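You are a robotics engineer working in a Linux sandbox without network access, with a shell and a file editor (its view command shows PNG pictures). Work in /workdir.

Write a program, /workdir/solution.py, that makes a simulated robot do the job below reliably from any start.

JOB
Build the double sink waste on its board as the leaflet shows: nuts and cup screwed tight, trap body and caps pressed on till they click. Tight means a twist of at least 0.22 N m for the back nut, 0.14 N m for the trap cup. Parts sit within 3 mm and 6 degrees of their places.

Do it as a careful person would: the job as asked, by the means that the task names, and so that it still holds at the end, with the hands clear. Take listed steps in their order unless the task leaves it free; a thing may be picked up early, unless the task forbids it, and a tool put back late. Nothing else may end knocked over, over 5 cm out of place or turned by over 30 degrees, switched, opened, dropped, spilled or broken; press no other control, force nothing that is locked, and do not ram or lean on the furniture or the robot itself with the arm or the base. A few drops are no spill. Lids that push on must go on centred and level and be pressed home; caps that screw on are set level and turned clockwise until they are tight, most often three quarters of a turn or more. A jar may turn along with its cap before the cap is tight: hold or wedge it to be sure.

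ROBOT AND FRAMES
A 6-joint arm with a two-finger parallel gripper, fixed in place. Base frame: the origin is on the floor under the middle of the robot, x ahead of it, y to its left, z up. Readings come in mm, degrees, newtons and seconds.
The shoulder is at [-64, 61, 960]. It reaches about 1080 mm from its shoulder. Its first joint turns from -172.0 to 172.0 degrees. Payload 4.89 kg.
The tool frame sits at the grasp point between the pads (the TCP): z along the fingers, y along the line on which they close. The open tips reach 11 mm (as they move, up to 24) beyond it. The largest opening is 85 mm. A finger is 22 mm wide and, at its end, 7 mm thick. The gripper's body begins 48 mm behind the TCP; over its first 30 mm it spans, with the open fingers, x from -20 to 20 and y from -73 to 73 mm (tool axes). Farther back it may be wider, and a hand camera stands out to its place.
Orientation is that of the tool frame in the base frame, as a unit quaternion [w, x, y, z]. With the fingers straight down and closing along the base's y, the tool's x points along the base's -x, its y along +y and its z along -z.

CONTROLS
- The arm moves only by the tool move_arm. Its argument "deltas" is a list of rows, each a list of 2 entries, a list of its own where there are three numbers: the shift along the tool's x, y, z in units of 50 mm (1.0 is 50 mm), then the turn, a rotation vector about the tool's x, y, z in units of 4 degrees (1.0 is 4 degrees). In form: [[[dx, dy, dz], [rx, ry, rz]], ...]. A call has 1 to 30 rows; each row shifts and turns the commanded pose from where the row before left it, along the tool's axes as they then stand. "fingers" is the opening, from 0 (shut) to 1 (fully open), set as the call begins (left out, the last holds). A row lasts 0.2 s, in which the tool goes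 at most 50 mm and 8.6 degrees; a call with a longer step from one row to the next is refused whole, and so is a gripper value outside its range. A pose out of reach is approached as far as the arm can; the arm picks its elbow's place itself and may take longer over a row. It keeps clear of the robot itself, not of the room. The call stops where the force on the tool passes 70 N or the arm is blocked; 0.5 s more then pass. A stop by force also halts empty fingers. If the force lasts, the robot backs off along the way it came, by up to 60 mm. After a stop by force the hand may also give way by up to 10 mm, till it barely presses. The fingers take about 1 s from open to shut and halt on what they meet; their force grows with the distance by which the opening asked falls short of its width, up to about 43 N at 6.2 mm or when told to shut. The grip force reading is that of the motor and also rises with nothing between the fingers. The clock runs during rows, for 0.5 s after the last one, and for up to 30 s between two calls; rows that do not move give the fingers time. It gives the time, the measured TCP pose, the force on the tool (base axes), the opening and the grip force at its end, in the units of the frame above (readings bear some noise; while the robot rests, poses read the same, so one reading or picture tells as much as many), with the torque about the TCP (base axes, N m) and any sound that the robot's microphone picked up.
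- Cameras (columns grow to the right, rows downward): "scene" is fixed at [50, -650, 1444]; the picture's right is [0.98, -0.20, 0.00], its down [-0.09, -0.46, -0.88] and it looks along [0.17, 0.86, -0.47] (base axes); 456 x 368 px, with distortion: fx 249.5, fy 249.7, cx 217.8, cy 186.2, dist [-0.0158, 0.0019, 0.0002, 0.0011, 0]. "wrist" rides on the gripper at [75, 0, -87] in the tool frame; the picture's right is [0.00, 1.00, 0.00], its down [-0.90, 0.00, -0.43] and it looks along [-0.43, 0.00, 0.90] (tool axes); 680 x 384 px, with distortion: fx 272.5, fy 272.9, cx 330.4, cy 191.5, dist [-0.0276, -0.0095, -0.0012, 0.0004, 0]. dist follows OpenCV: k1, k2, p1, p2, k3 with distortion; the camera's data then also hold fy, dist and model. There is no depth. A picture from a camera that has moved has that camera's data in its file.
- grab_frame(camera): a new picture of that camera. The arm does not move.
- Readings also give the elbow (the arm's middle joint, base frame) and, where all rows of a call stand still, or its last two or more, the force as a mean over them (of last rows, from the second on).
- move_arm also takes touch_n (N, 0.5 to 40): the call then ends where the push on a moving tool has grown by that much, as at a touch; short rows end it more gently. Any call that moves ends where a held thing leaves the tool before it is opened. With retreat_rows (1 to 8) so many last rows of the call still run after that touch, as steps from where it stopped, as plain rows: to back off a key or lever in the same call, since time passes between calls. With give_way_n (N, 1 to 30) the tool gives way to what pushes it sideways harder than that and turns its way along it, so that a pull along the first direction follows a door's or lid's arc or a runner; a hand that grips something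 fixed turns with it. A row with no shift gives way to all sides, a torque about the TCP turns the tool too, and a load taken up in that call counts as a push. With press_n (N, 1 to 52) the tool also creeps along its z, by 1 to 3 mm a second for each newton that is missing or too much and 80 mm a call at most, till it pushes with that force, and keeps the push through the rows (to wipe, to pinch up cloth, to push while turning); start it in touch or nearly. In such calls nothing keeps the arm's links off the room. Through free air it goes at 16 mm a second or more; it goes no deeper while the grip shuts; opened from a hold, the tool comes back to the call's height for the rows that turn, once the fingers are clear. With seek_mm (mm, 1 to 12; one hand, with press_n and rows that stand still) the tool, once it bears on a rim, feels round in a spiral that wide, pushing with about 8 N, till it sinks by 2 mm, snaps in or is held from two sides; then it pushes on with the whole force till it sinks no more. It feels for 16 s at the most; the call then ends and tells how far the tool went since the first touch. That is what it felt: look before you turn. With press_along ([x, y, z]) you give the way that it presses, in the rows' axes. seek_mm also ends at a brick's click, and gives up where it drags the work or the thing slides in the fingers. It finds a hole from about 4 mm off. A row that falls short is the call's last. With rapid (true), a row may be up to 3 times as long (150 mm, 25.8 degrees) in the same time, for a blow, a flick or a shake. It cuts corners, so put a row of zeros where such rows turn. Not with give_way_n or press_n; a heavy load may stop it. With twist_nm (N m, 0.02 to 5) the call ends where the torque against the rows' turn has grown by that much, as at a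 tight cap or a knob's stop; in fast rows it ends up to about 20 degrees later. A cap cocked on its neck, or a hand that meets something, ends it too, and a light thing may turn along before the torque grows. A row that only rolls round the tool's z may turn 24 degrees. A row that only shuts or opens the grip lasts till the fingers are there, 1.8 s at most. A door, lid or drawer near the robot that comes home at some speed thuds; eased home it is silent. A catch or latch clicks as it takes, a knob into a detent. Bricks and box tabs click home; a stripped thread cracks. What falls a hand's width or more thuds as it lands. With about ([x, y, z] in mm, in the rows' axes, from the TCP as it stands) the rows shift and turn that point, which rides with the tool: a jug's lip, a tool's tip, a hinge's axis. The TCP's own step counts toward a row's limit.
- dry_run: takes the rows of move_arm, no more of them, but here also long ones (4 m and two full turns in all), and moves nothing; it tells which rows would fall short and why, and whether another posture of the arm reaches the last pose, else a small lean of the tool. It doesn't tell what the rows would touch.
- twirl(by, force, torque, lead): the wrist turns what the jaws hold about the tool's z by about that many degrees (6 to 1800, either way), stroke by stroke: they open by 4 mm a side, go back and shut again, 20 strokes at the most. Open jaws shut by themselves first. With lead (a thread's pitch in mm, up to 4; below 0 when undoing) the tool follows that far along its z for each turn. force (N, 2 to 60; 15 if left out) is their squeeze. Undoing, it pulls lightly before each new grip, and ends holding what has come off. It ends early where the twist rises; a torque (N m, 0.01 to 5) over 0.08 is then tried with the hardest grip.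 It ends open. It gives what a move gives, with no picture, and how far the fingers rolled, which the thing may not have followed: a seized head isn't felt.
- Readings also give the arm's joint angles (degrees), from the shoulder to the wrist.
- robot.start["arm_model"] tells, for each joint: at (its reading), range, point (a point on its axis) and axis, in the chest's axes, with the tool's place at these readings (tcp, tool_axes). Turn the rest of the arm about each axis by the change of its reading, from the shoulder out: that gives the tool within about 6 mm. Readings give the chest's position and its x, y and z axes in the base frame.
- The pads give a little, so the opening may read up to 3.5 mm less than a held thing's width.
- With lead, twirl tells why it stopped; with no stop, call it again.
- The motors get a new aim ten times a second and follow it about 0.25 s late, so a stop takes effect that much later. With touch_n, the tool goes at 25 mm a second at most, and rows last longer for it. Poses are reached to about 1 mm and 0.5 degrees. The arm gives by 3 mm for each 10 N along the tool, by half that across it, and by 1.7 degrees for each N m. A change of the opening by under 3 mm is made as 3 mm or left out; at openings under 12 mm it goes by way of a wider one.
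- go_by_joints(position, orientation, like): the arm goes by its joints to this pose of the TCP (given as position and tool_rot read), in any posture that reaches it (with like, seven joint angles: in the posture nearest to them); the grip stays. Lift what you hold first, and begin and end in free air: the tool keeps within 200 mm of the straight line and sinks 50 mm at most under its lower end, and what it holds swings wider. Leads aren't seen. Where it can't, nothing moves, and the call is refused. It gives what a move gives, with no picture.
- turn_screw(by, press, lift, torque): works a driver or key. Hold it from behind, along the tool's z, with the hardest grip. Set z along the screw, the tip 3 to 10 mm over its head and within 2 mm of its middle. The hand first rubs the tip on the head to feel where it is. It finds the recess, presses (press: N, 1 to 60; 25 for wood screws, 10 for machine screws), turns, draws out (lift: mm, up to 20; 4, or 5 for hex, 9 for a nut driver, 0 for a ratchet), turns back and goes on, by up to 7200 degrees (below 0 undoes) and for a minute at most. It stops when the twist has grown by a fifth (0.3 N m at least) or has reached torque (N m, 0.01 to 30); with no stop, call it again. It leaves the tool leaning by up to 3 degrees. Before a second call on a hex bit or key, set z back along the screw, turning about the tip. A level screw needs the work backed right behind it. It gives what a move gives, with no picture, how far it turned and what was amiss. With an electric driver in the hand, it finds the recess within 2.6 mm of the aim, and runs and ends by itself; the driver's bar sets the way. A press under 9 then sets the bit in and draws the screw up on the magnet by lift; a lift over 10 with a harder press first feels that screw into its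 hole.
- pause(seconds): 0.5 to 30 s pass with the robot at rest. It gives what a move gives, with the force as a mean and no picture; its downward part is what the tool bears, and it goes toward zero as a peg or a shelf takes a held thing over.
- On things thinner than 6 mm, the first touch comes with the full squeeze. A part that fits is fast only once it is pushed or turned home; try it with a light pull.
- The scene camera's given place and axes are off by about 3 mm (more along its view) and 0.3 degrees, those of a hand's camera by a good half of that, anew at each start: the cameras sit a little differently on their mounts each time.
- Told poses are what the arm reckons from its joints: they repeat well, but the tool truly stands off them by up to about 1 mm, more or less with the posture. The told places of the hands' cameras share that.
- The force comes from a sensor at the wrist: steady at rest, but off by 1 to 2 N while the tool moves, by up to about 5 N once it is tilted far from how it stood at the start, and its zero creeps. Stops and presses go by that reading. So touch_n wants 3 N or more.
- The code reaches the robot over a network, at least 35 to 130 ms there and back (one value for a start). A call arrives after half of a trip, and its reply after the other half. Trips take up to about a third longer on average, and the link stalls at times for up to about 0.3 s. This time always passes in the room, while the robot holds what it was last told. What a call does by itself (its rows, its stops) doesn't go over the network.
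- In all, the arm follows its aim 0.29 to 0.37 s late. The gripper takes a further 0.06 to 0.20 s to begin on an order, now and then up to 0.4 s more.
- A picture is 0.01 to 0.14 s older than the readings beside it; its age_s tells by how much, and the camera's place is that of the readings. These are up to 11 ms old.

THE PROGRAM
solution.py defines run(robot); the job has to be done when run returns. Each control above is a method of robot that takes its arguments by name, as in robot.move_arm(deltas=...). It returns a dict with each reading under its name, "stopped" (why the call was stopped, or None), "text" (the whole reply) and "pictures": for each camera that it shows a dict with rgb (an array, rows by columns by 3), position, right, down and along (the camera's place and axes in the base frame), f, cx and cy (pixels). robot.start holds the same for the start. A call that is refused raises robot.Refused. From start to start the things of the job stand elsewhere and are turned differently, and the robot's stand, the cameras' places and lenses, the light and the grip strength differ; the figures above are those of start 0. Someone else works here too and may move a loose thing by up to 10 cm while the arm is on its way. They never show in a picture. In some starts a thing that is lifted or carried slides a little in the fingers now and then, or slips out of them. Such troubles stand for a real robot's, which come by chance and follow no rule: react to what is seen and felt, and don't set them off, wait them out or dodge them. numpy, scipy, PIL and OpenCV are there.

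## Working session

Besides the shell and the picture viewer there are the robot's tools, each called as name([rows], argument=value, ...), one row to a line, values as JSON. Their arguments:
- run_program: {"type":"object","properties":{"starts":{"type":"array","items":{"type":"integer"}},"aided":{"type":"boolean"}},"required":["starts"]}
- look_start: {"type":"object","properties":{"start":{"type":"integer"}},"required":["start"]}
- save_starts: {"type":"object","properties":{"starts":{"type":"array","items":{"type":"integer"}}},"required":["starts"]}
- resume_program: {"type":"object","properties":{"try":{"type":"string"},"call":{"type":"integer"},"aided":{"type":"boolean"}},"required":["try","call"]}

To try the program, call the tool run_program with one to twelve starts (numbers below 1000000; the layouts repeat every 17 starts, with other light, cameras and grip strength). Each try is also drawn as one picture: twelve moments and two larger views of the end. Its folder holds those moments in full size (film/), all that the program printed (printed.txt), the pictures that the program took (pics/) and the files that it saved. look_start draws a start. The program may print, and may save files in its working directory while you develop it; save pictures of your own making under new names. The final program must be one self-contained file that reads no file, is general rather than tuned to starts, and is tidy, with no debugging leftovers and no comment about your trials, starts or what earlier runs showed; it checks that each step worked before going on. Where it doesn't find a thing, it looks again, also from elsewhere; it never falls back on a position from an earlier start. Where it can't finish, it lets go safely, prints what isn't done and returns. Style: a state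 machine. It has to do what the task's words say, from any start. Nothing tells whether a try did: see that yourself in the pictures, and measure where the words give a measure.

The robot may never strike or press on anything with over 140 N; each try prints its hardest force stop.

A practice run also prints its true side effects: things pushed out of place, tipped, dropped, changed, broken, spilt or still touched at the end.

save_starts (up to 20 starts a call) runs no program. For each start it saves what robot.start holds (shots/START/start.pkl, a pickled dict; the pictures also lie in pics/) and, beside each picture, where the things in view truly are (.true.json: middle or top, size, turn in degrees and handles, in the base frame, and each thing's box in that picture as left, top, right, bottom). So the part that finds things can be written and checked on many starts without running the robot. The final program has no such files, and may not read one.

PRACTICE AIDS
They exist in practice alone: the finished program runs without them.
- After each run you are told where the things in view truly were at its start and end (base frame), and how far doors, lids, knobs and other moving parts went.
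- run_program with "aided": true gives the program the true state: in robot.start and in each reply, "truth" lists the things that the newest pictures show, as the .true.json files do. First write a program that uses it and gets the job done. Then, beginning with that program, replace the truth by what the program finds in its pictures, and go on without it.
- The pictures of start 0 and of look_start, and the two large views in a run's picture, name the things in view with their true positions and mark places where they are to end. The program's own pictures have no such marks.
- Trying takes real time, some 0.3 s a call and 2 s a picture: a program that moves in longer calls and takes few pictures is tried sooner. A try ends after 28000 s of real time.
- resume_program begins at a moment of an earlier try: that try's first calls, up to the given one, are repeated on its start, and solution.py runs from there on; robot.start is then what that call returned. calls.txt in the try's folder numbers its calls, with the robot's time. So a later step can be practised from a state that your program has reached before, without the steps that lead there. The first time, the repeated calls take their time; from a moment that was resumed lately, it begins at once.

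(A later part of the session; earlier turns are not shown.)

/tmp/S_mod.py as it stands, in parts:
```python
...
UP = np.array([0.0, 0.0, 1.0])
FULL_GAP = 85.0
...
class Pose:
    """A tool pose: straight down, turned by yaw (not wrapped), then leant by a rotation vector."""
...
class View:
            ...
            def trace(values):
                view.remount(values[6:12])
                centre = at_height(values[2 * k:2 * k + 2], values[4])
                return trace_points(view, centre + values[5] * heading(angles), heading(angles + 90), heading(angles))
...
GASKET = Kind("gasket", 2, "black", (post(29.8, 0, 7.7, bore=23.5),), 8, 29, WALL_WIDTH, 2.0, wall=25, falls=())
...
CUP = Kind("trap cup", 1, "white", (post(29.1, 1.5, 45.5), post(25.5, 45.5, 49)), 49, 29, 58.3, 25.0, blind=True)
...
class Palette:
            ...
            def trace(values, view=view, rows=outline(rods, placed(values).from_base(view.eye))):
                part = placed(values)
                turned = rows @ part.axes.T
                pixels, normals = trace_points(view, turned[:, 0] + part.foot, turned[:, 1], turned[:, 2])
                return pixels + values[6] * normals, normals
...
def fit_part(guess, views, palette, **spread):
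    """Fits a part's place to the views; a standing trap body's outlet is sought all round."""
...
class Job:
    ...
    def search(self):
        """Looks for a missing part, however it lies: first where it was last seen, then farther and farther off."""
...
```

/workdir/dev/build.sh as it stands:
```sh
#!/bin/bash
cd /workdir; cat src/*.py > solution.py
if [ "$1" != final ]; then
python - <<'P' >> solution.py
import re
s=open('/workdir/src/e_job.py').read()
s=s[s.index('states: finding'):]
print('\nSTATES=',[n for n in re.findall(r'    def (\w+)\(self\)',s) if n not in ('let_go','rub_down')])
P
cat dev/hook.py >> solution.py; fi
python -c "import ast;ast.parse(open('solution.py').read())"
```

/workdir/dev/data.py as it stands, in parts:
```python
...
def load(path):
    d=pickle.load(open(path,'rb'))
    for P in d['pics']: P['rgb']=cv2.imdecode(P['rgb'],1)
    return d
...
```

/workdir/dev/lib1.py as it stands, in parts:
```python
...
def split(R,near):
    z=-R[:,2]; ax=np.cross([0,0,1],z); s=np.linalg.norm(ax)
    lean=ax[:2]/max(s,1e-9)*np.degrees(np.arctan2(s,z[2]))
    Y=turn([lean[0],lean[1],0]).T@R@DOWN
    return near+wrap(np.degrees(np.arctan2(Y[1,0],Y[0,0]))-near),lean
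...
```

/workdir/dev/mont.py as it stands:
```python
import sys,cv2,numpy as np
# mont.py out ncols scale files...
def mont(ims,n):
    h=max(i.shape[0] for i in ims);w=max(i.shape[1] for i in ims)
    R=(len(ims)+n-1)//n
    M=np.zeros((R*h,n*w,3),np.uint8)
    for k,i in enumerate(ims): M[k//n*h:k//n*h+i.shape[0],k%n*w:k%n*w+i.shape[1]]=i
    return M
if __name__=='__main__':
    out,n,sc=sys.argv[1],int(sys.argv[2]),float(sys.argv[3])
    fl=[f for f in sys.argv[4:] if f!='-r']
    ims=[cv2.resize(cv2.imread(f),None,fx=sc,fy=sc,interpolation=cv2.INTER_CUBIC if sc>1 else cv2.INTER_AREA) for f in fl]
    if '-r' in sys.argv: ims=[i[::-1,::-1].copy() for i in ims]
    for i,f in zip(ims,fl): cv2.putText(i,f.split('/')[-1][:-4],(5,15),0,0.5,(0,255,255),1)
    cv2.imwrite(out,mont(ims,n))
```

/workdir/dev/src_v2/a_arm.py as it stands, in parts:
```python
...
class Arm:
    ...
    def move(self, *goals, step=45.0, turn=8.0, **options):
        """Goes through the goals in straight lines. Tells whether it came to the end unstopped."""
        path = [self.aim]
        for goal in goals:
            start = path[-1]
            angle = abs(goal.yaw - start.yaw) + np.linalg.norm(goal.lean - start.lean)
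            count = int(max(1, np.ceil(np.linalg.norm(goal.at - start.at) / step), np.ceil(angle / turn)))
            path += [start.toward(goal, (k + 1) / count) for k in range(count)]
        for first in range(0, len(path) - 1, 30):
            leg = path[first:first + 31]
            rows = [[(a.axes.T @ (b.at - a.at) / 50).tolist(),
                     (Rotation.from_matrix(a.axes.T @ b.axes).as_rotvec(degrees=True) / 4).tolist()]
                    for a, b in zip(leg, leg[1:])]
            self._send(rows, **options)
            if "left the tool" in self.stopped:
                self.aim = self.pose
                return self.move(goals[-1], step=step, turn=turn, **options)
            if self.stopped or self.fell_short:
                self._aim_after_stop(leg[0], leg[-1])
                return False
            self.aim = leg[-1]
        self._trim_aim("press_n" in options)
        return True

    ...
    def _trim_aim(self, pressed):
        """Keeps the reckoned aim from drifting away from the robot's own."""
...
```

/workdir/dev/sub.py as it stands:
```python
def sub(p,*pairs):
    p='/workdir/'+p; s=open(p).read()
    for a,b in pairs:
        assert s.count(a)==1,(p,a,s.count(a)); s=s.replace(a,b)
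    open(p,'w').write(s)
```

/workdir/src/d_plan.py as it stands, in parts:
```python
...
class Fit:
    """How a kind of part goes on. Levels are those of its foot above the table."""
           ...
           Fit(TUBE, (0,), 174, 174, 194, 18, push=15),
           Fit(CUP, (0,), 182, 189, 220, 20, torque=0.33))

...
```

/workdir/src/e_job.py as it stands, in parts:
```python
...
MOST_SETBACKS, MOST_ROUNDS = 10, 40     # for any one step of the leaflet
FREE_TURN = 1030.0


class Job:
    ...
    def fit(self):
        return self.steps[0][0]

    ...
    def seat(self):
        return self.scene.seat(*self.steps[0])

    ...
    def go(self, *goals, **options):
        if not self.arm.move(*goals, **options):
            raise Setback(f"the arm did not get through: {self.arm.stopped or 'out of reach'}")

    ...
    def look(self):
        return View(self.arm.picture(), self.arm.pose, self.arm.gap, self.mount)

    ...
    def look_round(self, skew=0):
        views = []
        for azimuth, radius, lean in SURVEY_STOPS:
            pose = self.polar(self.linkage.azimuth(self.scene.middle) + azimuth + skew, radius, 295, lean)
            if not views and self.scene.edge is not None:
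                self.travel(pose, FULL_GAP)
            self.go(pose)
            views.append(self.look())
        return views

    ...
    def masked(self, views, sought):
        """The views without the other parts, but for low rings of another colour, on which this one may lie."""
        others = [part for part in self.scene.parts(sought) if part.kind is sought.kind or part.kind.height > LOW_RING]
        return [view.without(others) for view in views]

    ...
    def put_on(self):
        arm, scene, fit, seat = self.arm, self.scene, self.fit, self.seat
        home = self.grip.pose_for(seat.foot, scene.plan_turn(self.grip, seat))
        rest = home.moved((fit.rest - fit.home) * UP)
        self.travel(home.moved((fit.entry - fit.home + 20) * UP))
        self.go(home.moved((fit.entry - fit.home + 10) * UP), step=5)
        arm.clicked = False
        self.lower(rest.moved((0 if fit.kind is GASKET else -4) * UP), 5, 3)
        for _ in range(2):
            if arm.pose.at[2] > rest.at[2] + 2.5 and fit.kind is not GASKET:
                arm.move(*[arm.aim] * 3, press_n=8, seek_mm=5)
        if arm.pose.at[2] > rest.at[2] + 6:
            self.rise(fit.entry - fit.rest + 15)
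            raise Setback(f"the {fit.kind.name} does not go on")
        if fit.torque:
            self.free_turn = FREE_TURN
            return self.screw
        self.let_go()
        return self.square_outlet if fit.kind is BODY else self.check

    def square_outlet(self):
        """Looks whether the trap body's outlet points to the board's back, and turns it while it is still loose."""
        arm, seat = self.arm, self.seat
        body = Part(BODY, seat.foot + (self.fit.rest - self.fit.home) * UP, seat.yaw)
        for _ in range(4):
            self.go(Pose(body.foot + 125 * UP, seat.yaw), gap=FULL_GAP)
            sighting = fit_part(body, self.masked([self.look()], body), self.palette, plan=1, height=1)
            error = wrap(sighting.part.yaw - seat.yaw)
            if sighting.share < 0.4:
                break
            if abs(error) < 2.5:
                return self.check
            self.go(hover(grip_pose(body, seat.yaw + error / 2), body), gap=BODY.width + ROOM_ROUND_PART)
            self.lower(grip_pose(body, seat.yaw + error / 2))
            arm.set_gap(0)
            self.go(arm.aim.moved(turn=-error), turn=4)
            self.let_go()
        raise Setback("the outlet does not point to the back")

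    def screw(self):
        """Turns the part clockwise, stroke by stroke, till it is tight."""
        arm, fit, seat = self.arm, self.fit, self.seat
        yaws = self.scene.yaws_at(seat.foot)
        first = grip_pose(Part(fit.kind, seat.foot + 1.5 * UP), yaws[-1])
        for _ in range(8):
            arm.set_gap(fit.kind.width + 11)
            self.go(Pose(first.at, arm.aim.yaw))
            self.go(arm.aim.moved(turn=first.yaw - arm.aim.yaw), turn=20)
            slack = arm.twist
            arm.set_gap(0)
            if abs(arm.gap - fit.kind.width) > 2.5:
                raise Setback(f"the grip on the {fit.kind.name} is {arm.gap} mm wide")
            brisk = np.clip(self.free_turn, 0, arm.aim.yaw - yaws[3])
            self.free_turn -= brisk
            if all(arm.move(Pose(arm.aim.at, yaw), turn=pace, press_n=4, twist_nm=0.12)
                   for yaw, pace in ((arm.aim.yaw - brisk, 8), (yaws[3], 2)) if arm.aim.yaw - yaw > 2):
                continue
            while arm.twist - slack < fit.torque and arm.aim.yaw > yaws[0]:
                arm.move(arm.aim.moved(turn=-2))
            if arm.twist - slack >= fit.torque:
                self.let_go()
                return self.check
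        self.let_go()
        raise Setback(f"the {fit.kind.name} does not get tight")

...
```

```bash
cd /workdir && n=$(grep -n "!! Setback the trap cup does not" runs/042_start87/trace.txt | tail -1 | cut -d: -f1); tail -n +$((n-8)) runs/042_start87/trace.txt | cut -c1-200 | head -70; grep -h "INHAND" runs/0[34]*/trace.txt | awk '{print}' | sed 's/  */ /g' | python -c "
import sys,re,numpy as np,collections
d=collections.defaultdict(list)
for l in sys.stdin:
    m=re.search(r'INHAND (.*) tool xyz \[(.*)\] tilt (\S+)',l)
    v=[float(x) for x in m.group(2).split()]
    if np.linalg.norm(v)>2.5 and np.linalg.norm(v)<15: print(l.strip())
"|head -60
```

```text
 553 1081.5 n2  [660.3, 299.1, 947.5] y174.5 l0.3 F [ 0.5 -0.4 -0.2] Mz 0.0 g 57.9 {'gap': 0}  
 554 1088.1 n30 [660.5, 299.1, 947.2] y114.4 l0.4 F [0.3 0.  3.5] Mz 0.01 g 57.9 {'press_n': 4, 'twist_nm': 0.12}  
 555 1094.8 n30 [660.4, 299.2, 947.0] y54.5 l0.3 F [-0.3 -0.2  3.7] Mz 0.02 g 57.9 {'press_n': 4, 'twist_nm': 0.12}  
 556 1101.5 n30 [660.6, 299.2, 946.7] y-5.4 l0.1 F [-0.5 -0.8  3.8] Mz 0.01 g 57.9 {'press_n': 4, 'twist_nm': 0.12}  
 557 1108.4 n30 [660.5, 299.0, 946.6] y-65.5 l0.2 F [-0.1  0.1  4. ] Mz 0.0 g 57.9 {'press_n': 4, 'twist_nm': 0.12}  
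 558 1114.0 n25 [660.4, 299.1, 946.5] y-115.4 l0.2 F [ 1.  -0.6  3.7] Mz 0.02 g 57.9 {'press_n': 4, 'twist_nm': 0.12}  
 559 1115.9 n2  [660.4, 299.2, 946.6] y-115.5 l0.2 F [ 0.7 -0.3 -0.1] Mz 0.01 g 69.6 {'gap': 69.8}  
 560 1117.2 n3  [660.2, 299.4, 981.9] y-115.5 l0.3 F [ 0.4 -0.5 -0.9] Mz 0.0 g 69.6   
!! Setback the trap cup does not get tight
== recover trap cup 
 561 1118.3 n2  [660.2, 299.4, 981.8] y-115.5 l0.3 F [ 0.5 -0.4 -0.7] Mz -0.01 g 72.9 {'gap': 71.8}  
 562 1119.7 n4  [660.0, 299.3, 1027.7] y-115.5 l0.3 F [ 0.4 -0.8 -0.6] Mz -0.01 g 72.9   
== take_off trap cup 
 563 1120.6 n1  [660.7, 299.0, 1032.6] y-115.5 l0.3 F [ 0.3 -0.7 -0.8] Mz -0.01 g 72.9   
 564 1123.5 n11 [660.5, 298.9, 1032.5] y-30.3 l0.2 F [ 0.2 -0.4 -0.6] Mz 0.0 g 20.4 {'gap': 20}  
 565 1124.3 n1  [660.5, 298.9, 1032.5] y-30.3 l0.2 F [ 0.3 -0.4 -0.6] Mz -0.01 g 20.4 {'gap': 20}  
 566 1127.2 n11 [660.5, 299.0, 981.0] y-30.3 l0.2 F [ 0.7 -0.8  0.3] Mz 0.0 g 20.1 {'touch_n': 5}  
   lower slack [0.01, 0.09, 0.58] err [-0.01, -0.01, 0.96] False
 567 1128.7 n6  [660.8, 299.0, 977.3] y-29.7 l0.3 F [ 0.6 -0.7  0.7] Mz 0.01 g 20.4 {'touch_n': 4} row 5: TOUCH 
   lower slack [0.02, 0.08, -0.3] err [0.29, -0.01, 7.26] True
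   -> feel_top 952.67 
 568 1129.8 n2  [659.8, 299.0, 1033.4] y-29.7 l0.4 F [ 0.8 -0.4 -1. ] Mz 0.0 g 20.4   
 569 1132.9 n12 [659.9, 299.0, 1033.0] y59.7 l0.2 F [ 0.4 -0.4  0.4] Mz 0.02 g 20.1 {'gap': 20}  
 570 1133.8 n1  [659.9, 299.0, 1033.1] y59.7 l0.2 F [ 0.5 -0.3 -0. ] Mz 0.01 g 20.1 {'gap': 20}  
 571 1136.8 n12 [661.2, 299.3, 980.0] y60.3 l0.2 F [ 0.5 -0.6  0.4] Mz 0.02 g 20.4 {'touch_n': 5}  
   lower slack [0.39, 0.03, 0.18] err [0.81, 0.27, -0.04] False
 572 1138.4 n6  [660.1, 298.9, 977.4] y59.7 l0.2 F [ 0.3 -0.3  0.9] Mz 0.02 g 20.4 {'touch_n': 4} row 5: TOUCH 
   lower slack [-0.33, -0.19, 0.18] err [-0.29, -0.13, 7.36] True
   -> feel_top 952.77 
 573 1139.5 n2  [660.1, 299.0, 1033.3] y59.7 l0.2 F [ 0.5 -0.5 -1. ] Mz -0.02 g 20.4   
 574 1141.2 n5  [660.3, 298.9, 1033.0] y24.7 l0.3 F [ 0.2 -0.6 -0.4] Mz 0.0 g 72.0 {'gap': 71.8}  
 575 1142.3 n2  [660.3, 299.0, 983.6] y24.8 l0.2 F [ 0.1 -0.4 -0.2] Mz 0.0 g 72.0   
 576 1144.6 n8  [660.6, 299.1, 948.7] y24.8 l0.3 F [ 0.6 -0.7  0. ] Mz 0.0 g 72.0 {'touch_n': np.float64(6.0)}  
   lower slack [0.17, 0.03, 0.53] err [0.08, 0.06, 0.43] False
 577 1146.9 n2  [660.3, 298.6, 949.1] y24.8 l0.3 F [ 0.6 -0.4  0.2] Mz 0.0 g 57.9 {'gap': 0}  
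 578 1152.9 n27 [660.0, 298.8, 1002.8] y24.8 l0.3 F [ 0.2 -0.6 -2. ] Mz -0.01 g 57.9 {'touch_n': 12}  
== set_aside trap cup 
 579 1154.9 n5  [530.0, 303.9, 1003.2] y24.8 l0.1 F [ 0.9 -0.5 -1.2] Mz 0.0 g 57.9   
 580 1161.4 n15 [529.8, 304.0, 857.4] y24.8 l0.1 F [ 0.5 -0.6 -0.7] Mz 0.01 g 57.9 {'touch_n': 10}  
 581 1163.9 n16 [530.3, 304.0, 821.8] y24.8 l0.1 F [ 0.3 -0.3  0.7] Mz 0.01 g 57.9 {'touch_n': np.float64(6.0)} row 10: TOUCH 
   lower slack [0.3, -0.09, -0.53] err [0.13, 0.12, 42.06] True
 582 1165.0 n2  [530.3, 303.9, 846.8] y24.8 l0.1 F [ 0.4 -0.7 -1.8] Mz 0.0 g 57.9   
 583 1166.0 n1  [530.1, 303.8, 857.1] y24.8 l0.1 F [ 0.7 -0.3 -1.7] Mz 0.01 g 57.9   
 584 1167.4 n4  [530.1, 182.9, 857.0] y24.8 l0.2 F [ 0.9 -0.3 -1.4] Mz 0.0 g 57.9   
 585 1169.9 n16 [530.0, 184.4, 821.9] y24.8 l0.1 F [ 0.4 -0.5  0.6] Mz 0.02 g 57.9 {'touch_n': np.float64(6.0)} row 10: TOUCH 
   lower slack [0.06, 0.79, -0.21] err [-0.17, 0.52, 42.16] True
 586 1171.0 n2  [529.9, 184.5, 847.3] y24.8 l0.2 F [ 0.7 -1.  -2. ] Mz -0.02 g 57.9   
 587 1172.0 n1  [529.8, 184.5, 857.0] y24.8 l0.2 F [ 0.4 -0.9 -1.6] Mz -0.01 g 57.9   
 588 1174.3 n8  [530.6, 424.4, 856.7] y24.8 l0.2 F [ 0.7 -1.  -1.2] Mz 0.02 g 57.9   
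 589 1176.8 n16 [530.4, 424.1, 821.5] y24.8 l0.1 F [ 0.4 -0.6  0.3] Mz 0.01 g 57.9 {'touch_n': np.float64(6.0)} row 10: TOUCH 
   lower slack [-0.34, -0.41, 0.03] err [0.23, 0.22, 41.76] True
 590 1177.9 n2  [529.9, 423.8, 847.0] y24.8 l0.2 F [ 0.3 -0.5 -1.8] Mz -0.01 g 57.9   
 591 1179.2 n1  [530.1, 423.7, 856.9] y24.8 l0.2 F [ 0.2 -0.5 -2.1] Mz 0.0 g 57.9   
 592 1181.2 n7  [497.7, 243.8, 856.7] y24.8 l0.2 F [ 0.  -0.1 -1.4] Mz 0.01 g 57.9   
 593 1183.7 n9  [664.5, 63.3, 857.0] y24.8 l0.2 F [ 0.8 -0.4 -1.1] Mz 0.02 g 57.9   
 594 1186.2 n16 [665.7, 64.0, 821.9] y24.8 l0.1 F [ 0.3 -0.6  0.4] Mz 0.0 g 57.9 {'touch_n': np.float64(6.0)} row 10: TOUCH 
   lower slack [0.54, 0.47, -0.21] err [0.53, 0.12, 42.16] True
 595 1187.3 n2  [665.5, 64.1, 846.4] y24.8 l0.2 F [ 0.5 -0.5 -1.6] Mz 0.0 g 57.9   
!! GiveUp there is no free place on the table
== finish trap cup 
== set_aside trap cup 
 596 1189.0 n1  [665.4, 64.3, 857.1] y24.8 l0.2 F [ 0.7 -0.6 -1.8] Mz 0.0 g 57.9   
 597 1192.1 n12 [428.2, 297.2, 856.7] y24.8 l0.1 F [ 0.9 -0.6 -1.7] Mz 0.01 g 57.9   
 598 1194.8 n10 [591.2, 530.0, 856.1] y24.8 l0.2 F [ 0.4 -0.3 -1.1] Mz 0.01 g 57.9   
 599 1197.3 n16 [590.6, 528.3, 821.6] y24.8 l0.1 F [ 0.4 -0.7  0.2] Mz 0.02 g 57.9 {'touch_n': np.float64(6.0)} row 10: TOUCH 
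   lower slack [0.0, 0.0, 0.0] err [0.43, -0.58, 41.86] True
 600 1198.4 n2  [590.6, 528.2, 846.2] y24.8 l0.2 F [ 0.3 -0.3 -1.7] Mz 0.0 g 57.9   
 601 1199.6 n1  [590.5, 528.1, 857.4] y24.8 l0.1 F [ 0.3 -0.8 -2.1] Mz -0.01 g 57.9   
 602 1201.3 n5  [724.8, 527.3, 857.5] y24.8 l0.4 F [ 0.2 -1.  -1.5] Mz 0.01 g 57.9   
 603 1203.9 n16 [725.4, 529.1, 821.6] y24.8 l0.4 F [ 0.3 -0.8  0.4] Mz 0.01 g 57.9 {'touch_n': np.float64(6.0)} row 10: TOUCH 
INHAND gasket tool xyz [0. 0.7 3.2] tilt 9 yaw
INHAND gasket tool xyz [-3.9 -1. -2.9] tilt 0 yaw
INHAND gasket tool xyz [-4. -1.2 -2.3] tilt 0 yaw
INHAND twin pipe tool xyz [-1.6 -0.6 3.2] tilt 0 yaw 3.0
INHAND gasket tool xyz [0.6 0.2 3.3] tilt 7 yaw
INHAND seal ring tool xyz [ 0.6 -0.7 2.9] tilt 1 yaw
INHAND gasket tool xyz [-1.7 -1.4 -2.7] tilt 0 yaw
INHAND gasket tool xyz [-2.3 -1.6 -2.6] tilt 0 yaw
INHAND trap body tool xyz [-2.7 1. 0.6] tilt 1 yaw -1.9
INHAND trap body tool xyz [-2.5 -0.1 0.6] tilt 1 yaw -1.9
INHAND twin pipe tool xyz [-0.1 0.6 3.3] tilt 0 yaw 5.2
INHAND twin pipe tool xyz [0.4 0.1 5.6] tilt 0 yaw 7.2
INHAND twin pipe tool xyz [ 0.5 -0.4 5.7] tilt 0 yaw 7.2
```

```bash
cd /workdir && cat > solution.py <<'P'
import numpy as np
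def run(robot):
    for k in range(16):
        o=robot.move_arm(deltas=[[[0,0.5/50,0],[0,0,0]],[[0,0,0],[0,0,0]],[[0,0,0],[0,0,0]]])
        print(k,o['position'],o.get('mean force',o['force']),o['moment'],o.get('heard'),o['stopped'])
        if 'pop' in str(o.get('heard')): break
P
python - <<'P'
import glob,re,numpy as np
mx=[];steps=[]
for f in sorted(glob.glob('/workdir/runs/0[34]*/trace.txt')):
    if '042_start87' in f: continue
    L=open(f).read().split('\n'); on=None
    for l in L:
        if l.startswith('=='):
            if on: 
                steps.append((on,n))
                if 'cup' in on: mx.append(m)
            on=l[9:17] if l.startswith('== screw') else None; m=0;n=0; seen=False
        elif on and ' F [' in l:
            F=[float(x) for x in re.search(r'F \[(.*?)\]',l).group(1).split()]; m=max(m,np.hypot(F[0],F[1]))
            if seen and ' n1 ' in l: n+=1
            if 'torque grew' in l: seen=True
print('cup side force',np.percentile(mx,[0,50,90,100]).round(1),len(mx))
for k in('back nut','trap cup'): print(k,np.bincount([n for a,n in steps if a==k]))
P
```

```text
cup side force [0.7 1.9 2.9 4.2] 40
back nut [ 0 17  6  3 23 29 13  3  1  0  1  1]
trap cup [ 1  0  0  0  0  0  0  1 11 22  5]
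```

resume_program(try="042_start87", call=360)

```text
start 87: the program ran to its end; ended at 744 s after 16 calls; force stops 0; side effects: waste cup is still touched; picture: runs/043_start87/film.png
truly, at the start (base frame, mm): twin pipe middle [769.0, 387.0, 766.0], turned -85.0 degrees; gasket middle [553.0, 630.0, 724.0], turned -88.0 degrees; seal ring middle [569.0, 547.0, 724.0], turned -173.0 degrees; gasket middle [553.0, -62.0, 724.0], turned -94.0 degrees; seal ring middle [572.0, 93.0, 724.0], turned -67.0 degrees; dip tube middle [786.0, -50.0, 743.0], turned 33.0 degrees; back nut middle [512.0, 464.0, 727.0], turned 163.0 degrees; blanking cap middle [560.0, 312.0, 729.0], turned 20.0 degrees; back nut middle [531.0, 211.0, 727.0], turned -86.0 degrees; blanking cap middle [533.0, 385.0, 729.0], turned -99.0 degrees; trap body middle [754.0, 635.0, 754.0], turned -121.0 degrees; trap cup middle [669.0, -79.0, 744.0], turned -149.0 degrees
truly, at the end (base frame, mm): twin pipe middle [661.0, 301.0, 823.0], turned -90.0 degrees; gasket middle [660.0, 410.0, 746.0], turned -87.0 degrees; seal ring middle [660.0, 410.0, 771.0], turned -173.0 degrees; gasket middle [660.0, 190.0, 746.0], turned -102.0 degrees; seal ring middle [660.0, 190.0, 771.0], turned -65.0 degrees; back nut middle [660.0, 410.0, 757.0], turned 155.0 degrees; blanking cap middle [661.0, 234.0, 859.0], turned 21.0 degrees; back nut middle [660.0, 190.0, 757.0], turned -93.0 degrees; blanking cap middle [661.0, 370.0, 856.0], turned -105.0 degrees; trap body middle [675.0, 302.0, 882.0], turned -90.0 degrees; trap cup middle [661.0, 303.0, 936.0], turned -145.0 degrees; leaflet middle [924.0, 213.0, 853.0], turned -89.0 degrees
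0 [661.1, 299.0, 957.5] [0.6, -0.39, 0.84] [0.09, 0.1, 0.02] None None
1 [661.3, 299.6, 957.5] [0.17, -1.01, 0.83] [0.02, 0.06, 0.01] None None
2 [661.3, 299.6, 957.5] [0.18, -0.52, 0.69] [0.07, 0.05, 0.03] None None
3 [661.4, 300.1, 957.6] [-0.55, -2.54, 0.77] [0.04, 0.08, 0.02] None None
4 [661.3, 300.4, 957.5] [-0.69, -3.48, 0.79] [0.0, 0.1, 0.02] None None
5 [661.4, 300.5, 957.5] [-0.63, -3.42, 0.95] [0.01, 0.13, 0.02] None None
6 [661.8, 301.0, 958.4] [-1.06, -4.67, 1.25] [-0.13, 0.21, 0.02] None None
7 [661.8, 301.0, 958.4] [-0.98, -4.6, 1.37] [-0.06, 0.21, 0.02] None None
8 [662.0, 301.1, 958.5] [-1.45, -5.86, 2.43] [-0.11, 0.25, 0.03] None None
9 [662.0, 301.2, 958.5] [-1.38, -5.78, 2.54] [-0.12, 0.24, 0.02] None None
10 [661.9, 301.9, 958.9] [-1.33, -7.32, 3.11] [-0.23, 0.2, 0.03] None None
11 [661.9, 301.9, 958.9] [-1.23, -7.16, 3.27] [-0.24, 0.16, 0.03] None None
12 [662.3, 302.3, 959.2] [-1.64, -7.57, 2.62] [-0.31, 0.25, 0.03] None None
13 [662.1, 302.4, 959.2] [-1.27, -8.61, 4.18] [-0.26, 0.24, 0.04] None None
14 [662.6, 302.7, 959.5] [-2.18, -10.12, 4.81] [-0.37, 0.32, 0.04] None None
15 [662.2, 303.2, 959.8] [-1.34, -10.57, 4.69] [-0.45, 0.27, 0.04] None None
```

```bash
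cd /workdir && python - <<'P'
import sys; sys.path.insert(0,'dev')
from sub import sub
sub('src/a_arm.py',
("""        self._trim_aim("press_n" in options)
""","""        if "seek_mm" in options:
            self.aim = self.pose
        self._trim_aim("press_n" in options)
"""))
sub('src/d_plan.py',("Fit(CUP, (0,), 182, 189, 220, 20, torque=0.33)","Fit(CUP, (0,), 182, 189, 220, 20, push=15, torque=0.33)"))
sub('src/e_job.py',
("""FREE_TURN = 1030.0
""","""FREE_TURN = 1030.0                      # that a nut or the cup runs down its thread before it may begin to bind
SLIDE = 7.0                             # by which a part may have slid down in the fingers
"""),
("""        for _ in range(2):
            if arm.pose.at[2] > rest.at[2] + 2.5 and fit.kind is not GASKET:
                arm.move(*[arm.aim] * 3, press_n=8, seek_mm=5)
        if arm.pose.at[2] > rest.at[2] + 6:
""","""        if fit.kind is not GASKET and arm.pose.at[2] > rest.at[2] + 2.5:
            arm.move(*[arm.aim] * 15, press_n=8)
            if arm.pose.at[2] > rest.at[2] + SLIDE:
                arm.move(*[arm.aim] * 3, press_n=8, seek_mm=4)
        if arm.pose.at[2] > rest.at[2] + SLIDE:
"""),
("""            while arm.twist - slack < fit.torque and arm.aim.yaw > yaws[0]:
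""","""            last_yaw = max(arm.aim.yaw - 40, yaws[0])
            while arm.twist - slack < fit.torque and arm.aim.yaw > last_yaw:
"""))
P
dev/build.sh; python - <<'P'
import glob,re,numpy as np
# heights at which parts were caught on a rim (err above goal; goal = rest-4)
import collections
d=collections.defaultdict(list)
for f in sorted(glob.glob('/workdir/runs/0[34]*/trace.txt')):
    L=open(f).read().split('\n')
    for i,l in enumerate(L):
        if l.startswith('== put_on'):
            k=re.sub(r'\[.*','',l[10:]).strip()
            for j in range(i+1,min(i+25,len(L))):
                if L[j].startswith('=='): break
                m=re.search(r'lower slack .* err \[(.*)\] (\w+)',L[j])
                if m:
                    e=float(m.group(1).split(',')[2])-(0 if k=='gasket' else 4)
                    if e>1.5: d[k].append(round(e,1))
for k,v in d.items(): print(k,sorted(set(v)))
P
```

```text
seal ring [2.1, 2.9, 18.3, 24.1, 24.7, 24.8, 24.9, 25.0, 25.2]
back nut [7.8, 7.9, 8.2, 8.3, 8.4, 8.5, 8.9, 9.3]
blanking cap [10.1, 10.4, 10.5, 10.6, 10.7, 10.8, 10.9, 12.6, 12.7, 12.8, 13.0, 16.9, 17.0, 17.1, 17.2]
dip tube [18.8, 19.0, 19.2]
twin pipe [2.7, 16.1, 21.8, 23.7]
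trap body [1.7]
trap cup [3.6]
```

```bash
cd /workdir && sed -i 's/^SLIDE = 7.0 /SLIDE = 6.5 /' src/e_job.py && dev/build.sh && grep -n "^SLIDE" solution.py
```

```text
1222:SLIDE = 6.5                             # by which a part may have slid down in the fingers
```

run_program(starts=[87,78,72])

```text
start 87: the program ran to its end; ended at 1000 s after 495 calls; force stops 0; side effects: none; picture: runs/044_start87/film.png
truly, at the start (base frame, mm): twin pipe middle [769.0, 387.0, 766.0], turned -85.0 degrees; gasket middle [553.0, 630.0, 724.0], turned -88.0 degrees; seal ring middle [569.0, 547.0, 724.0], turned -173.0 degrees; gasket middle [553.0, -62.0, 724.0], turned -94.0 degrees; seal ring middle [572.0, 93.0, 724.0], turned -67.0 degrees; dip tube middle [786.0, -50.0, 743.0], turned 33.0 degrees; back nut middle [512.0, 464.0, 727.0], turned 163.0 degrees; blanking cap middle [560.0, 312.0, 729.0], turned 20.0 degrees; back nut middle [531.0, 211.0, 727.0], turned -86.0 degrees; blanking cap middle [533.0, 385.0, 729.0], turned -99.0 degrees; trap body middle [754.0, 635.0, 754.0], turned -121.0 degrees; trap cup middle [669.0, -79.0, 744.0], turned -149.0 degrees
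truly, at the end (base frame, mm): twin pipe middle [660.0, 300.0, 821.0], turned -90.0 degrees; back nut middle [660.0, 410.0, 757.0], turned 155.0 degrees; blanking cap middle [660.0, 232.0, 855.0], turned 20.0 degrees; back nut middle [660.0, 190.0, 757.0], turned -97.0 degrees; blanking cap middle [660.0, 368.0, 855.0], turned -100.0 degrees; trap body middle [675.0, 300.0, 880.0], turned -91.0 degrees; trap cup middle [660.0, 300.0, 927.0], turned -149.0 degrees; leaflet middle [924.0, 213.0, 853.0], turned -89.0 degrees
put_on: the part slipped out of the fingers
square_outlet: the outlet does not point to the back
calls 495 time 999.9 cpu 90

start 78: the program ran to its end; ended at 933 s after 454 calls; force stops 0; side effects: none; picture: runs/044_start78/film.png
truly, at the start (base frame, mm): twin pipe middle [835.0, 399.0, 766.0], turned 95.0 degrees; gasket middle [717.0, 782.0, 724.0], turned 92.0 degrees; seal ring middle [560.0, 650.0, 724.0], turned -116.0 degrees; gasket middle [583.0, 545.0, 724.0], turned -131.0 degrees; seal ring middle [717.0, 118.0, 724.0], turned -171.0 degrees; dip tube middle [629.0, 102.0, 743.0], turned 95.0 degrees; back nut middle [721.0, 648.0, 727.0], turned -179.0 degrees; blanking cap middle [574.0, 423.0, 729.0], turned -4.0 degrees; back nut middle [552.0, 57.0, 727.0], turned -95.0 degrees; blanking cap middle [610.0, 335.0, 729.0], turned -14.0 degrees; trap body middle [869.0, 677.0, 754.0], turned 115.0 degrees; trap cup middle [840.0, 174.0, 744.0], turned -173.0 degrees
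truly, at the end (base frame, mm): twin pipe middle [710.0, 400.0, 821.0], turned 90.0 degrees; seal ring middle [710.0, 511.0, 771.0], turned -116.0 degrees; gasket middle [710.0, 510.0, 746.0], turned -129.0 degrees; back nut middle [710.0, 510.0, 757.0], turned 172.0 degrees; blanking cap middle [710.0, 468.0, 855.0], turned -5.0 degrees; back nut middle [710.0, 290.0, 757.0], turned -106.0 degrees; blanking cap middle [710.0, 332.0, 855.0], turned -14.0 degrees; trap body middle [725.0, 400.0, 880.0], turned -90.0 degrees; trap cup middle [710.0, 400.0, 927.0], turned -170.0 degrees; leaflet middle [984.0, 400.0, 853.0], turned -90.0 degrees
pick: the trap cup is not where it was
calls 454 time 932.5 cpu 82

start 72: the program ran to its end; ended at 776 s after 379 calls; force stops 0; side effects: none; picture: runs/044_start72/film.png
truly, at the start (base frame, mm): twin pipe middle [821.0, 256.0, 766.0], turned -90.0 degrees; gasket middle [599.0, 540.0, 724.0], turned -9.0 degrees; seal ring middle [578.0, 245.0, 724.0], turned -29.0 degrees; gasket middle [601.0, 386.0, 724.0], turned 9.0 degrees; seal ring middle [708.0, -73.0, 724.0], turned -69.0 degrees; dip tube middle [800.0, 86.0, 743.0], turned -114.0 degrees; back nut middle [680.0, 606.0, 727.0], turned -90.0 degrees; blanking cap middle [610.0, 148.0, 729.0], turned -60.0 degrees; back nut middle [814.0, -27.0, 727.0], turned -15.0 degrees; blanking cap middle [703.0, 450.0, 729.0], turned -169.0 degrees; trap body middle [786.0, 511.0, 754.0], turned 51.0 degrees; trap cup middle [918.0, -11.0, 744.0], turned 18.0 degrees
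truly, at the end (base frame, mm): twin pipe middle [710.0, 250.0, 821.0], turned -90.0 degrees; back nut middle [710.0, 360.0, 757.0], turned -102.0 degrees; blanking cap middle [710.0, 182.0, 855.0], turned -60.0 degrees; back nut middle [710.0, 140.0, 757.0], turned -27.0 degrees; blanking cap middle [710.0, 318.0, 855.0], turned -170.0 degrees; trap body middle [725.0, 250.0, 880.0], turned -91.0 degrees; trap cup middle [710.0, 250.0, 927.0], turned 17.0 degrees; leaflet middle [976.0, 285.0, 853.0], turned -91.0 degrees
calls 379 time 775.5 cpu 63
```

```bash
cd /workdir && n=$(grep -n "!! Setback the outlet" runs/044_start87/trace.txt | tail -1 | cut -d: -f1); tail -n +$((n-22)) runs/044_start87/trace.txt | cut -c1-170 | head -75; grep -h "press_n': 8" runs/044*/trace.txt | cut -c1-200; grep -h -A1 "== square_outlet" -A4 runs/0{39,42,44}*/trace.txt | grep "fit trap" | awk '{print $(NF-2), $NF}' | tr '\n' ';'
```

```text
 359  726.1 n8  [659.6, 298.4, 971.5] y-0.2 l0.2 F [ 0.6 -0.5 -0.3] Mz 0.01 g 84.9 {'gap': 85.0}  
 360 PIC 53 
   fit trap body [660.9 299.6 846.9] yaw 121.3 share 0.75
 361  729.1 n8  [660.1, 298.5, 958.2] y61.0 l0.1 F [0.4 0.  0.5] Mz 0.01 g 62.7 {'gap': 63.0}  
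 362  731.5 n9  [660.6, 299.5, 926.5] y60.4 l0.1 F [ 0.6 -0.2  0.5] Mz 0.01 g 62.7 {'touch_n': 5}  
   lower slack [0.2, 0.46, -0.21] err [0.25, 0.43, -0.44] False
 363  733.0 n2  [660.6, 299.5, 926.8] y60.4 l0.1 F [ 0.3 -0.5  0.6] Mz 0.02 g 50.1 {'gap': 0}  
 364  739.7 n30 [660.5, 299.2, 926.8] y-57.0 l0.1 F [ 0.  -0.1  0.4] Mz 0.01 g 50.1   
 365  740.5 n1  [660.5, 299.2, 926.8] y-60.7 l0.1 F [ 0.4 -0.1  0.2] Mz 0.01 g 50.1   
 366  741.8 n2  [660.5, 299.2, 926.8] y-60.7 l0.1 F [ 0.4 -0.1  0.3] Mz 0.01 g 60.9 {'gap': 61.0}  
 367  742.9 n2  [660.3, 299.3, 948.1] y-60.7 l0.1 F [ 0.5 -0.6 -0.6] Mz 0.0 g 60.9   
 368  745.1 n8  [660.2, 299.4, 972.0] y0.1 l0.3 F [ 0.4 -0.9 -0.4] Mz 0.0 g 84.9 {'gap': 85.0}  
 369 PIC 54 
   fit trap body [660.9 298.3 846.8] yaw -121.0 share 1.00
 370  748.3 n8  [659.7, 299.3, 958.0] y-60.8 l0.2 F [ 0.4 -0.3  0.2] Mz 0.02 g 62.7 {'gap': 63.0}  
 371  750.8 n9  [660.9, 299.1, 927.0] y-60.1 l0.0 F [ 0.  -0.6  0.4] Mz 0.01 g 62.7 {'touch_n': 5}  
   lower slack [0.52, -0.18, -0.05] err [0.55, 0.03, 0.06] False
 372  752.5 n2  [660.9, 299.2, 927.3] y-60.1 l0.1 F [ 0.2 -0.5  0.7] Mz 0.01 g 49.5 {'gap': 0}  
 373  759.2 n30 [660.8, 299.2, 927.3] y56.8 l0.1 F [ 0.5 -0.2  0.9] Mz 0.01 g 49.5   
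 374  760.0 n1  [660.8, 299.2, 927.3] y60.7 l0.2 F [ 0.4 -0.5  0.7] Mz 0.01 g 49.5   
 375  761.3 n2  [660.8, 299.2, 927.3] y60.7 l0.2 F [ 0.4 -0.2  0.5] Mz 0.01 g 60.9 {'gap': 61.0}  
 376  762.4 n2  [660.7, 299.2, 948.9] y60.7 l0.2 F [ 0.4 -0.4 -0.4] Mz -0.01 g 60.9   
!! Setback the outlet does not point to the back
== recover trap body 
 377  763.4 n2  [660.9, 299.3, 948.8] y60.7 l0.1 F [ 0.3 -0.4 -0.2] Mz 0.0 g 63.9 {'gap': 63.0}  
 378  764.9 n4  [660.4, 299.0, 995.1] y60.7 l0.2 F [ 0.3 -0.2 -0.3] Mz 0.0 g 63.9   
== take_off trap body 
 379  768.0 n12 [660.9, 299.1, 994.9] y-30.0 l0.1 F [ 0.2 -0.7 -0.1] Mz 0.01 g 38.7 {'gap': 39}  
 380  769.3 n2  [661.0, 299.0, 979.5] y-29.9 l0.1 F [ 0.3 -0.3  0.5] Mz 0.01 g 38.7 {'touch_n': 10}  
 381  770.1 n1  [661.1, 299.0, 979.7] y-29.9 l0.1 F [ 0.4 -0.3  0.5] Mz 0.01 g 38.7 {'gap': 39}  
 382  772.6 n9  [660.3, 299.3, 941.3] y-30.4 l0.5 F [ 0.4 -0.2  0.5] Mz 0.02 g 38.7 {'touch_n': 5}  
   lower slack [-0.5, 0.04, -0.28] err [-0.18, 0.24, 0.01] False
 383  774.1 n6  [660.7, 299.2, 937.9] y-29.9 l0.5 F [ 0.5 -0.3  0.6] Mz 0.0 g 38.7 {'touch_n': 4} row 4: TOUCH 
   lower slack [-0.26, -0.16, -0.23] err [0.22, 0.14, 6.61] True
   -> feel_top 914.92 
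 384  774.9 n1  [660.3, 299.4, 979.5] y-29.9 l0.5 F [ 0.2 -0.5 -0.5] Mz 0.0 g 38.7   
 385  778.0 n12 [660.3, 299.4, 979.4] y60.4 l0.2 F [ 0.4 -0.7  0. ] Mz 0.0 g 38.7 {'gap': 39}  
 386  778.9 n1  [660.3, 299.4, 979.4] y60.3 l0.2 F [ 0.4 -0.7  0. ] Mz 0.01 g 38.7 {'gap': 39}  
 387  781.4 n9  [660.1, 299.1, 941.4] y60.3 l0.2 F [ 0.1 -0.4  0.6] Mz 0.02 g 38.7 {'touch_n': 5}  
   lower slack [0.03, -0.21, -0.03] err [-0.24, -0.04, 0.11] False
 388  783.0 n6  [661.0, 298.7, 937.8] y59.7 l0.1 F [ 0.5 -0.2  0.9] Mz 0.01 g 38.7 {'touch_n': 4} row 5: TOUCH 
   lower slack [0.21, -0.14, -0.11] err [0.66, -0.44, 6.51] True
   -> feel_top 914.82 
 389  783.9 n1  [661.1, 298.8, 979.3] y59.7 l0.1 F [ 0.1 -0.1 -0.2] Mz 0.01 g 38.7   
 390  785.7 n5  [661.0, 298.8, 979.4] y25.0 l0.1 F [ 0.4 -0.6 -0.3] Mz 0.01 g 62.7 {'gap': 63.0}  
 391  786.5 n1  [661.2, 298.8, 948.3] y25.0 l0.0 F [ 1.1 -0.6  0.4] Mz 0.03 g 62.7   
 392  788.2 n5  [659.9, 298.9, 926.7] y25.0 l0.2 F [ 0.7 -0.4  0.4] Mz 0.01 g 62.7 {'touch_n': np.float64(6.0)}  
   lower slack [-0.68, 0.22, -0.12] err [-0.45, -0.17, -0.45] False
 393  789.7 n2  [659.9, 298.9, 927.0] y25.0 l0.2 F [ 0.4 -0.5  0.6] Mz 0.01 g 49.5 {'gap': 0}  
 394  794.0 n18 [659.8, 298.9, 963.3] y25.0 l0.1 F [ 0.  -0.5 -1.2] Mz 0.0 g 49.5 {'touch_n': 12}  
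== set_aside trap body 
 395  797.2 n12 [530.0, 304.3, 962.5] y-65.0 l0.2 F [ 0.8 -0.6 -0.5] Mz 0.02 g 49.5   
 396  800.7 n8  [530.1, 304.4, 891.3] y-64.9 l0.2 F [ 0.5 -0.6  0.2] Mz 0.03 g 49.5 {'touch_n': 10}  
 397  804.6 n16 [530.2, 304.8, 815.1] y-65.3 l0.2 F [ 0.4 -0.7  0.2] Mz 0.01 g 49.5 {'touch_n': np.float64(6.0)}  
   lower slack [0.04, 0.08, 0.15] err [0.05, 0.3, 0.61] False
 398  806.9 n9  [530.3, 303.8, 799.6] y-64.9 l0.3 F [ 0.3 -0.5  0.9] Mz 0.02 g 49.5 {'touch_n': np.float64(5.0)} row 9: TOUCH 
   lower slack [-0.01, -0.17, -0.36] err [0.15, -0.7, 8.11] True
 399  808.4 n2  [530.3, 303.8, 799.6] y-64.9 l0.3 F [ 0.4 -0.5  0.5] Mz 0.02 g 61.5 {'gap': 61.0}  
 400  809.4 n2  [529.9, 303.6, 820.5] y-64.9 l0.2 F [ 0.4 -0.6 -0.5] Mz -0.01 g 61.5   
== choose trap body 
== pick trap body trap body centre [530.7 303.1 753.3] bottom 719.3 tilt 0 dir 0 yaw -90
 401  811.0 n1  [530.1, 304.6, 831.0] y-64.9 l0.3 F [ 0.4 -0.8 -0.9] Mz 0.0 g 61.5   
 402  814.1 n12 [530.6, 302.9, 830.6] y28.9 l0.2 F [ 0.1 -0.5 -0.1] Mz 0.0 g 61.5 {'gap': 63.0}  
 403 PIC 55 
   fit trap body [530.9 302.  719.3] yaw -90.1 share 0.99
   -> locate 1.09 [530.9 302.  719.3]
 404  815.7 n1  [530.3, 302.0, 821.0] y28.8 l0.2 F [ 0.4 -0.5  0.2] Mz 0.02 g 61.5   
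 405  817.3 n5  [531.5, 301.7, 799.0] y28.8 l0.2 F [ 0.5 -0.7  0.6] Mz 0.0 g 61.5 {'touch_n': np.float64(6.0)}  
   lower slack [0.47, -0.01, -0.29] err [0.61, -0.29, -0.64] False
 406 PIC 56 
   fit trap body [530.9 302.  719.3] yaw -90.3 share 0.93
   -> locate 0.07 [530.9 302.  719.3]
 407  820.2 n2  [531.6, 301.9, 799.5] y28.8 l0.2 F [ 0.3 -0.5  0.7] Mz 0.01 g 49.5 {'gap': 0}  
 408  821.2 n2  [531.6, 301.9, 824.7] y28.8 l0.2 F [ 0.2 -0.4 -1. ] Mz -0.01 g 49.5   
== put_on trap body 
 250  547.2 n15 [709.1, 290.1, 790.2] y8.6 l0.1 F [-0.8  0.   4.3] Mz 0.0 g 51.2 {'press_n': 8}  
 209  443.5 n15 [661.1, 189.5, 790.8] y5.4 l0.0 F [-2.6  0.2  2.1] Mz 0.01 g 51.6 {'press_n': 8}  
 229  480.9 n15 [660.6, 409.0, 789.1] y47.0 l0.1 F [0.8 1.8 2. ] Mz 0.03 g 51.6 {'press_n': 8}  
121.0 0.72;0.1 0.77;-1.0 0.73;1.1 0.77;-0.9 0.74;1.4 0.81;0.6 0.79;0.3 0.80;0.6 0.79;-0.6 0.81;-0.2 0.84;4.7 0.68;1.0 0.69;-1.7 0.67;-0.1 0.81;-1.1 0.73;5.1 0.59;-1.2 0.78;-118.3 0.69;0.1 0.69;0.5 0.80;123.7 0.75;-1.0 0.69;
```

```bash
cd /workdir && python - <<'P'
import pickle,cv2,numpy as np
L=pickle.load(open('runs/044_start87/log.pkl','rb'))['pics']
im=[cv2.imdecode(L[k]['rgb'],1)[:,140:540,::-1] for k in (51,52,53,54)]
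print([L[k]['tag'] for k in (50,51,52,53,54)])
cv2.imwrite('/tmp/o.png',np.hstack(im[1:]))
P
n=$(grep -n "== square_outlet" runs/044_start87/trace.txt | head -1 | cut -d: -f1); tail -n +$n runs/044_start87/trace.txt | grep "fit trap" | head -5; cat dev/data.py
```

```text
['pick', 'square_outlet', 'square_outlet', 'square_outlet', 'square_outlet']
   fit trap body [661.1 299.4 847. ] yaw 123.7 share 0.75
   fit trap body [660.9 298.  846.6] yaw -123.4 share 1.00
   fit trap body [660.9 299.6 846.9] yaw 121.3 share 0.75
   fit trap body [660.9 298.3 846.8] yaw -121.0 share 1.00
   fit trap body [530.9 302.  719.3] yaw -90.1 share 0.99
import sys,glob,pickle,numpy as np,cv2,os
sys.path.insert(0,'/workdir/dev')
from mont import mont
_src=''.join(open(f).read() for f in sorted(glob.glob('/workdir/src/*.py')))
open(f'/tmp/S_mod{os.getpid()}.py','w').write(_src); os.replace(f'/tmp/S_mod{os.getpid()}.py','/tmp/S_mod.py'); sys.path.insert(0,'/tmp'); sys.dont_write_bytecode=True; cv2.setNumThreads(1)
from S_mod import *
np.set_printoptions(suppress=True,precision=2,linewidth=200)
def load(path):
    d=pickle.load(open(path,'rb'))
    for P in d['pics']: P['rgb']=cv2.imdecode(P['rgb'],1)
    return d
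def dataset(n):
    d=load(sorted(glob.glob(f'/workdir/runs/02[0-3]_start{n+34}/log.pkl'))[-1])
    d['mount']=d['mount'].copy(); d['mount'][2]=d['tops'][0][2]-795.5; d['tops'][:,2]=795.5
    for P in d['pics']: P['view']=View(P,Pose(P['at'],P['yaw'],P['lean']),P['gap'],d['mount'])
    a,b=d['tops']; mid=(a+b)/2; back=bearing(b-a)+90; azb=bearing(mid-d['hub']); d['back']=azb+wrap(2*(back-azb))/2; d['mid']=mid
    return d
def axis_of(t):
    c=np.array(t['centre'],float); c[2]=t['foot_top_z'][0]
    if t['name']=='trap body': c-=14.5*heading(t['yaw']+90)
    return c
BY={k.name:k for k in KINDS}
def true_part(t): return Part(BY[t['name']],axis_of(t),t['yaw']+(90 if t['name']=='trap body' else 0))
def overlay(v,part,size=(120,120),z=3,gain=1.2):
    rows=outline(part.kind.rods,part.from_base(v.eye),2.5); px=v.project(part.to_base(rows[:,0])); c=np.round((px.min(0)+px.max(0))/2)
    im=cv2.getRectSubPix(v.rgb,size,tuple(c))[...,::-1]; im=cv2.resize(im,None,fx=z,fy=z,interpolation=cv2.INTER_CUBIC); im=(im*gain).clip(0,255).astype(np.uint8)
    for p in px:
        q=(p-c+(np.array(size)-1)/2+.5)*z-.5; cv2.circle(im,tuple(np.round(q*16).astype(int)),14,(0,0,255),-1,cv2.LINE_AA,4)
    return im[::-1,::-1].copy()
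def palette_of(d):
    a,b=d['tops']; return Palette([P['view'] for P in d['pics'] if P['tag'] in('survey','over')],d['pics'][0]['view'],a+np.linspace(.3,.7,25)[:,None]*(b-a)-57.5*UP)
def runviews(run):
    d=pickle.load(open(f'/workdir/runs/{run}/log.pkl','rb')); mount=d['mount']
    class Lazy(dict):
        def __missing__(P,k):
            if k!='view': raise KeyError(k)
            return View(dict(P,rgb=cv2.imdecode(P['rgb'],1)),Pose(P['at'],P['yaw'],P['lean']),P['gap'],mount)
    d['pics']=[Lazy(P) for P in d['pics']]
    d['scene']=Scene(Linkage(d['model']),d['tops']); s=d['scene']
    d['over']=d['pics'][max(i for i,P in enumerate(d['pics']) if P['tag']=='find_board')-8]['view']
    d['pal']=Palette([P['view'] for P in d['pics'] if P['tag']=='survey'][:7]+[d['over']],d['over'],np.array([s.point(0, side, BOARD_HEIGHT) for side in range(-45, 46, 3)]))
    return d
BY['waste']=WASTE
def scene_of(d,parts):
    sc=d['scene']
    if sc.edge is None:
        V=[P['view'] for P in d['pics'] if P['tag']=='survey'][:7]+[d['over']]
        sc.leaflet=find_leaflet(V,d['pal'],sc.middle,sc.back); sc.edge=find_table_edge(V,d['pal'],sc.middle)
    ps=[Part(BY[n],f,y,t) for n,f,y,t in parts]
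    onb=lambda p: p.kind is WASTE or (p.foot[2]>sc.table+20 and p.upright)
    sc.built=[p for p in ps if onb(p)]; sc.loose=[p for p in ps if not onb(p)]
    return sc
def inspections(d):
    for i,P in enumerate(d['pics']):
        if 'inspect' in P: yield i,P['inspect']
```

View /tmp/o.png

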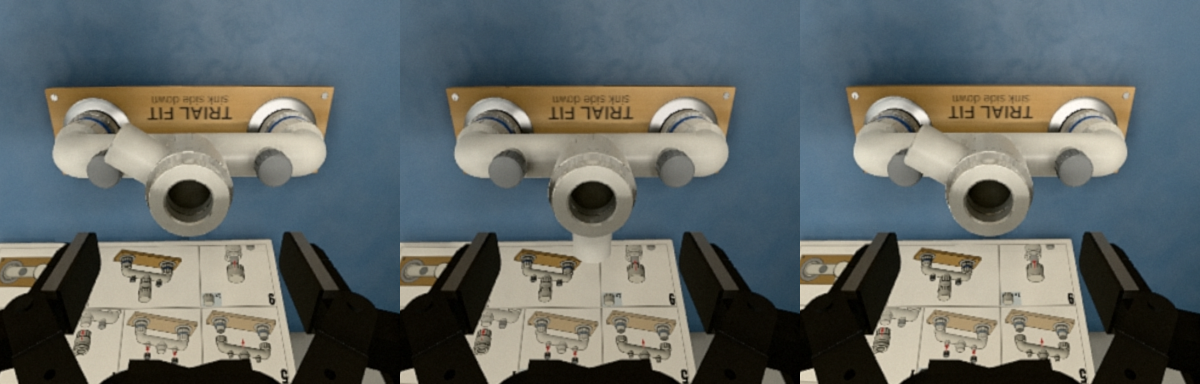

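```bash
cd /workdir && python - <<'P'
import sys; sys.path.insert(0,'dev')
from sub import sub
sub('src/e_job.py',
("""            self.go(Pose(body.foot + 125 * UP, seat.yaw), gap=FULL_GAP)
            sighting = fit_part(body, self.masked([self.look()], body), self.palette, plan=1, height=1)
""","""            views = []
            for skew in (100, -100):
                self.go(Pose(body.foot + 125 * UP, seat.yaw + skew), gap=FULL_GAP)
                views.append(self.look())
            sighting = fit_part(body, self.masked(views, body), self.palette, plan=1, height=1)
"""))
P
dev/build.sh
```

```text
(no output)
```

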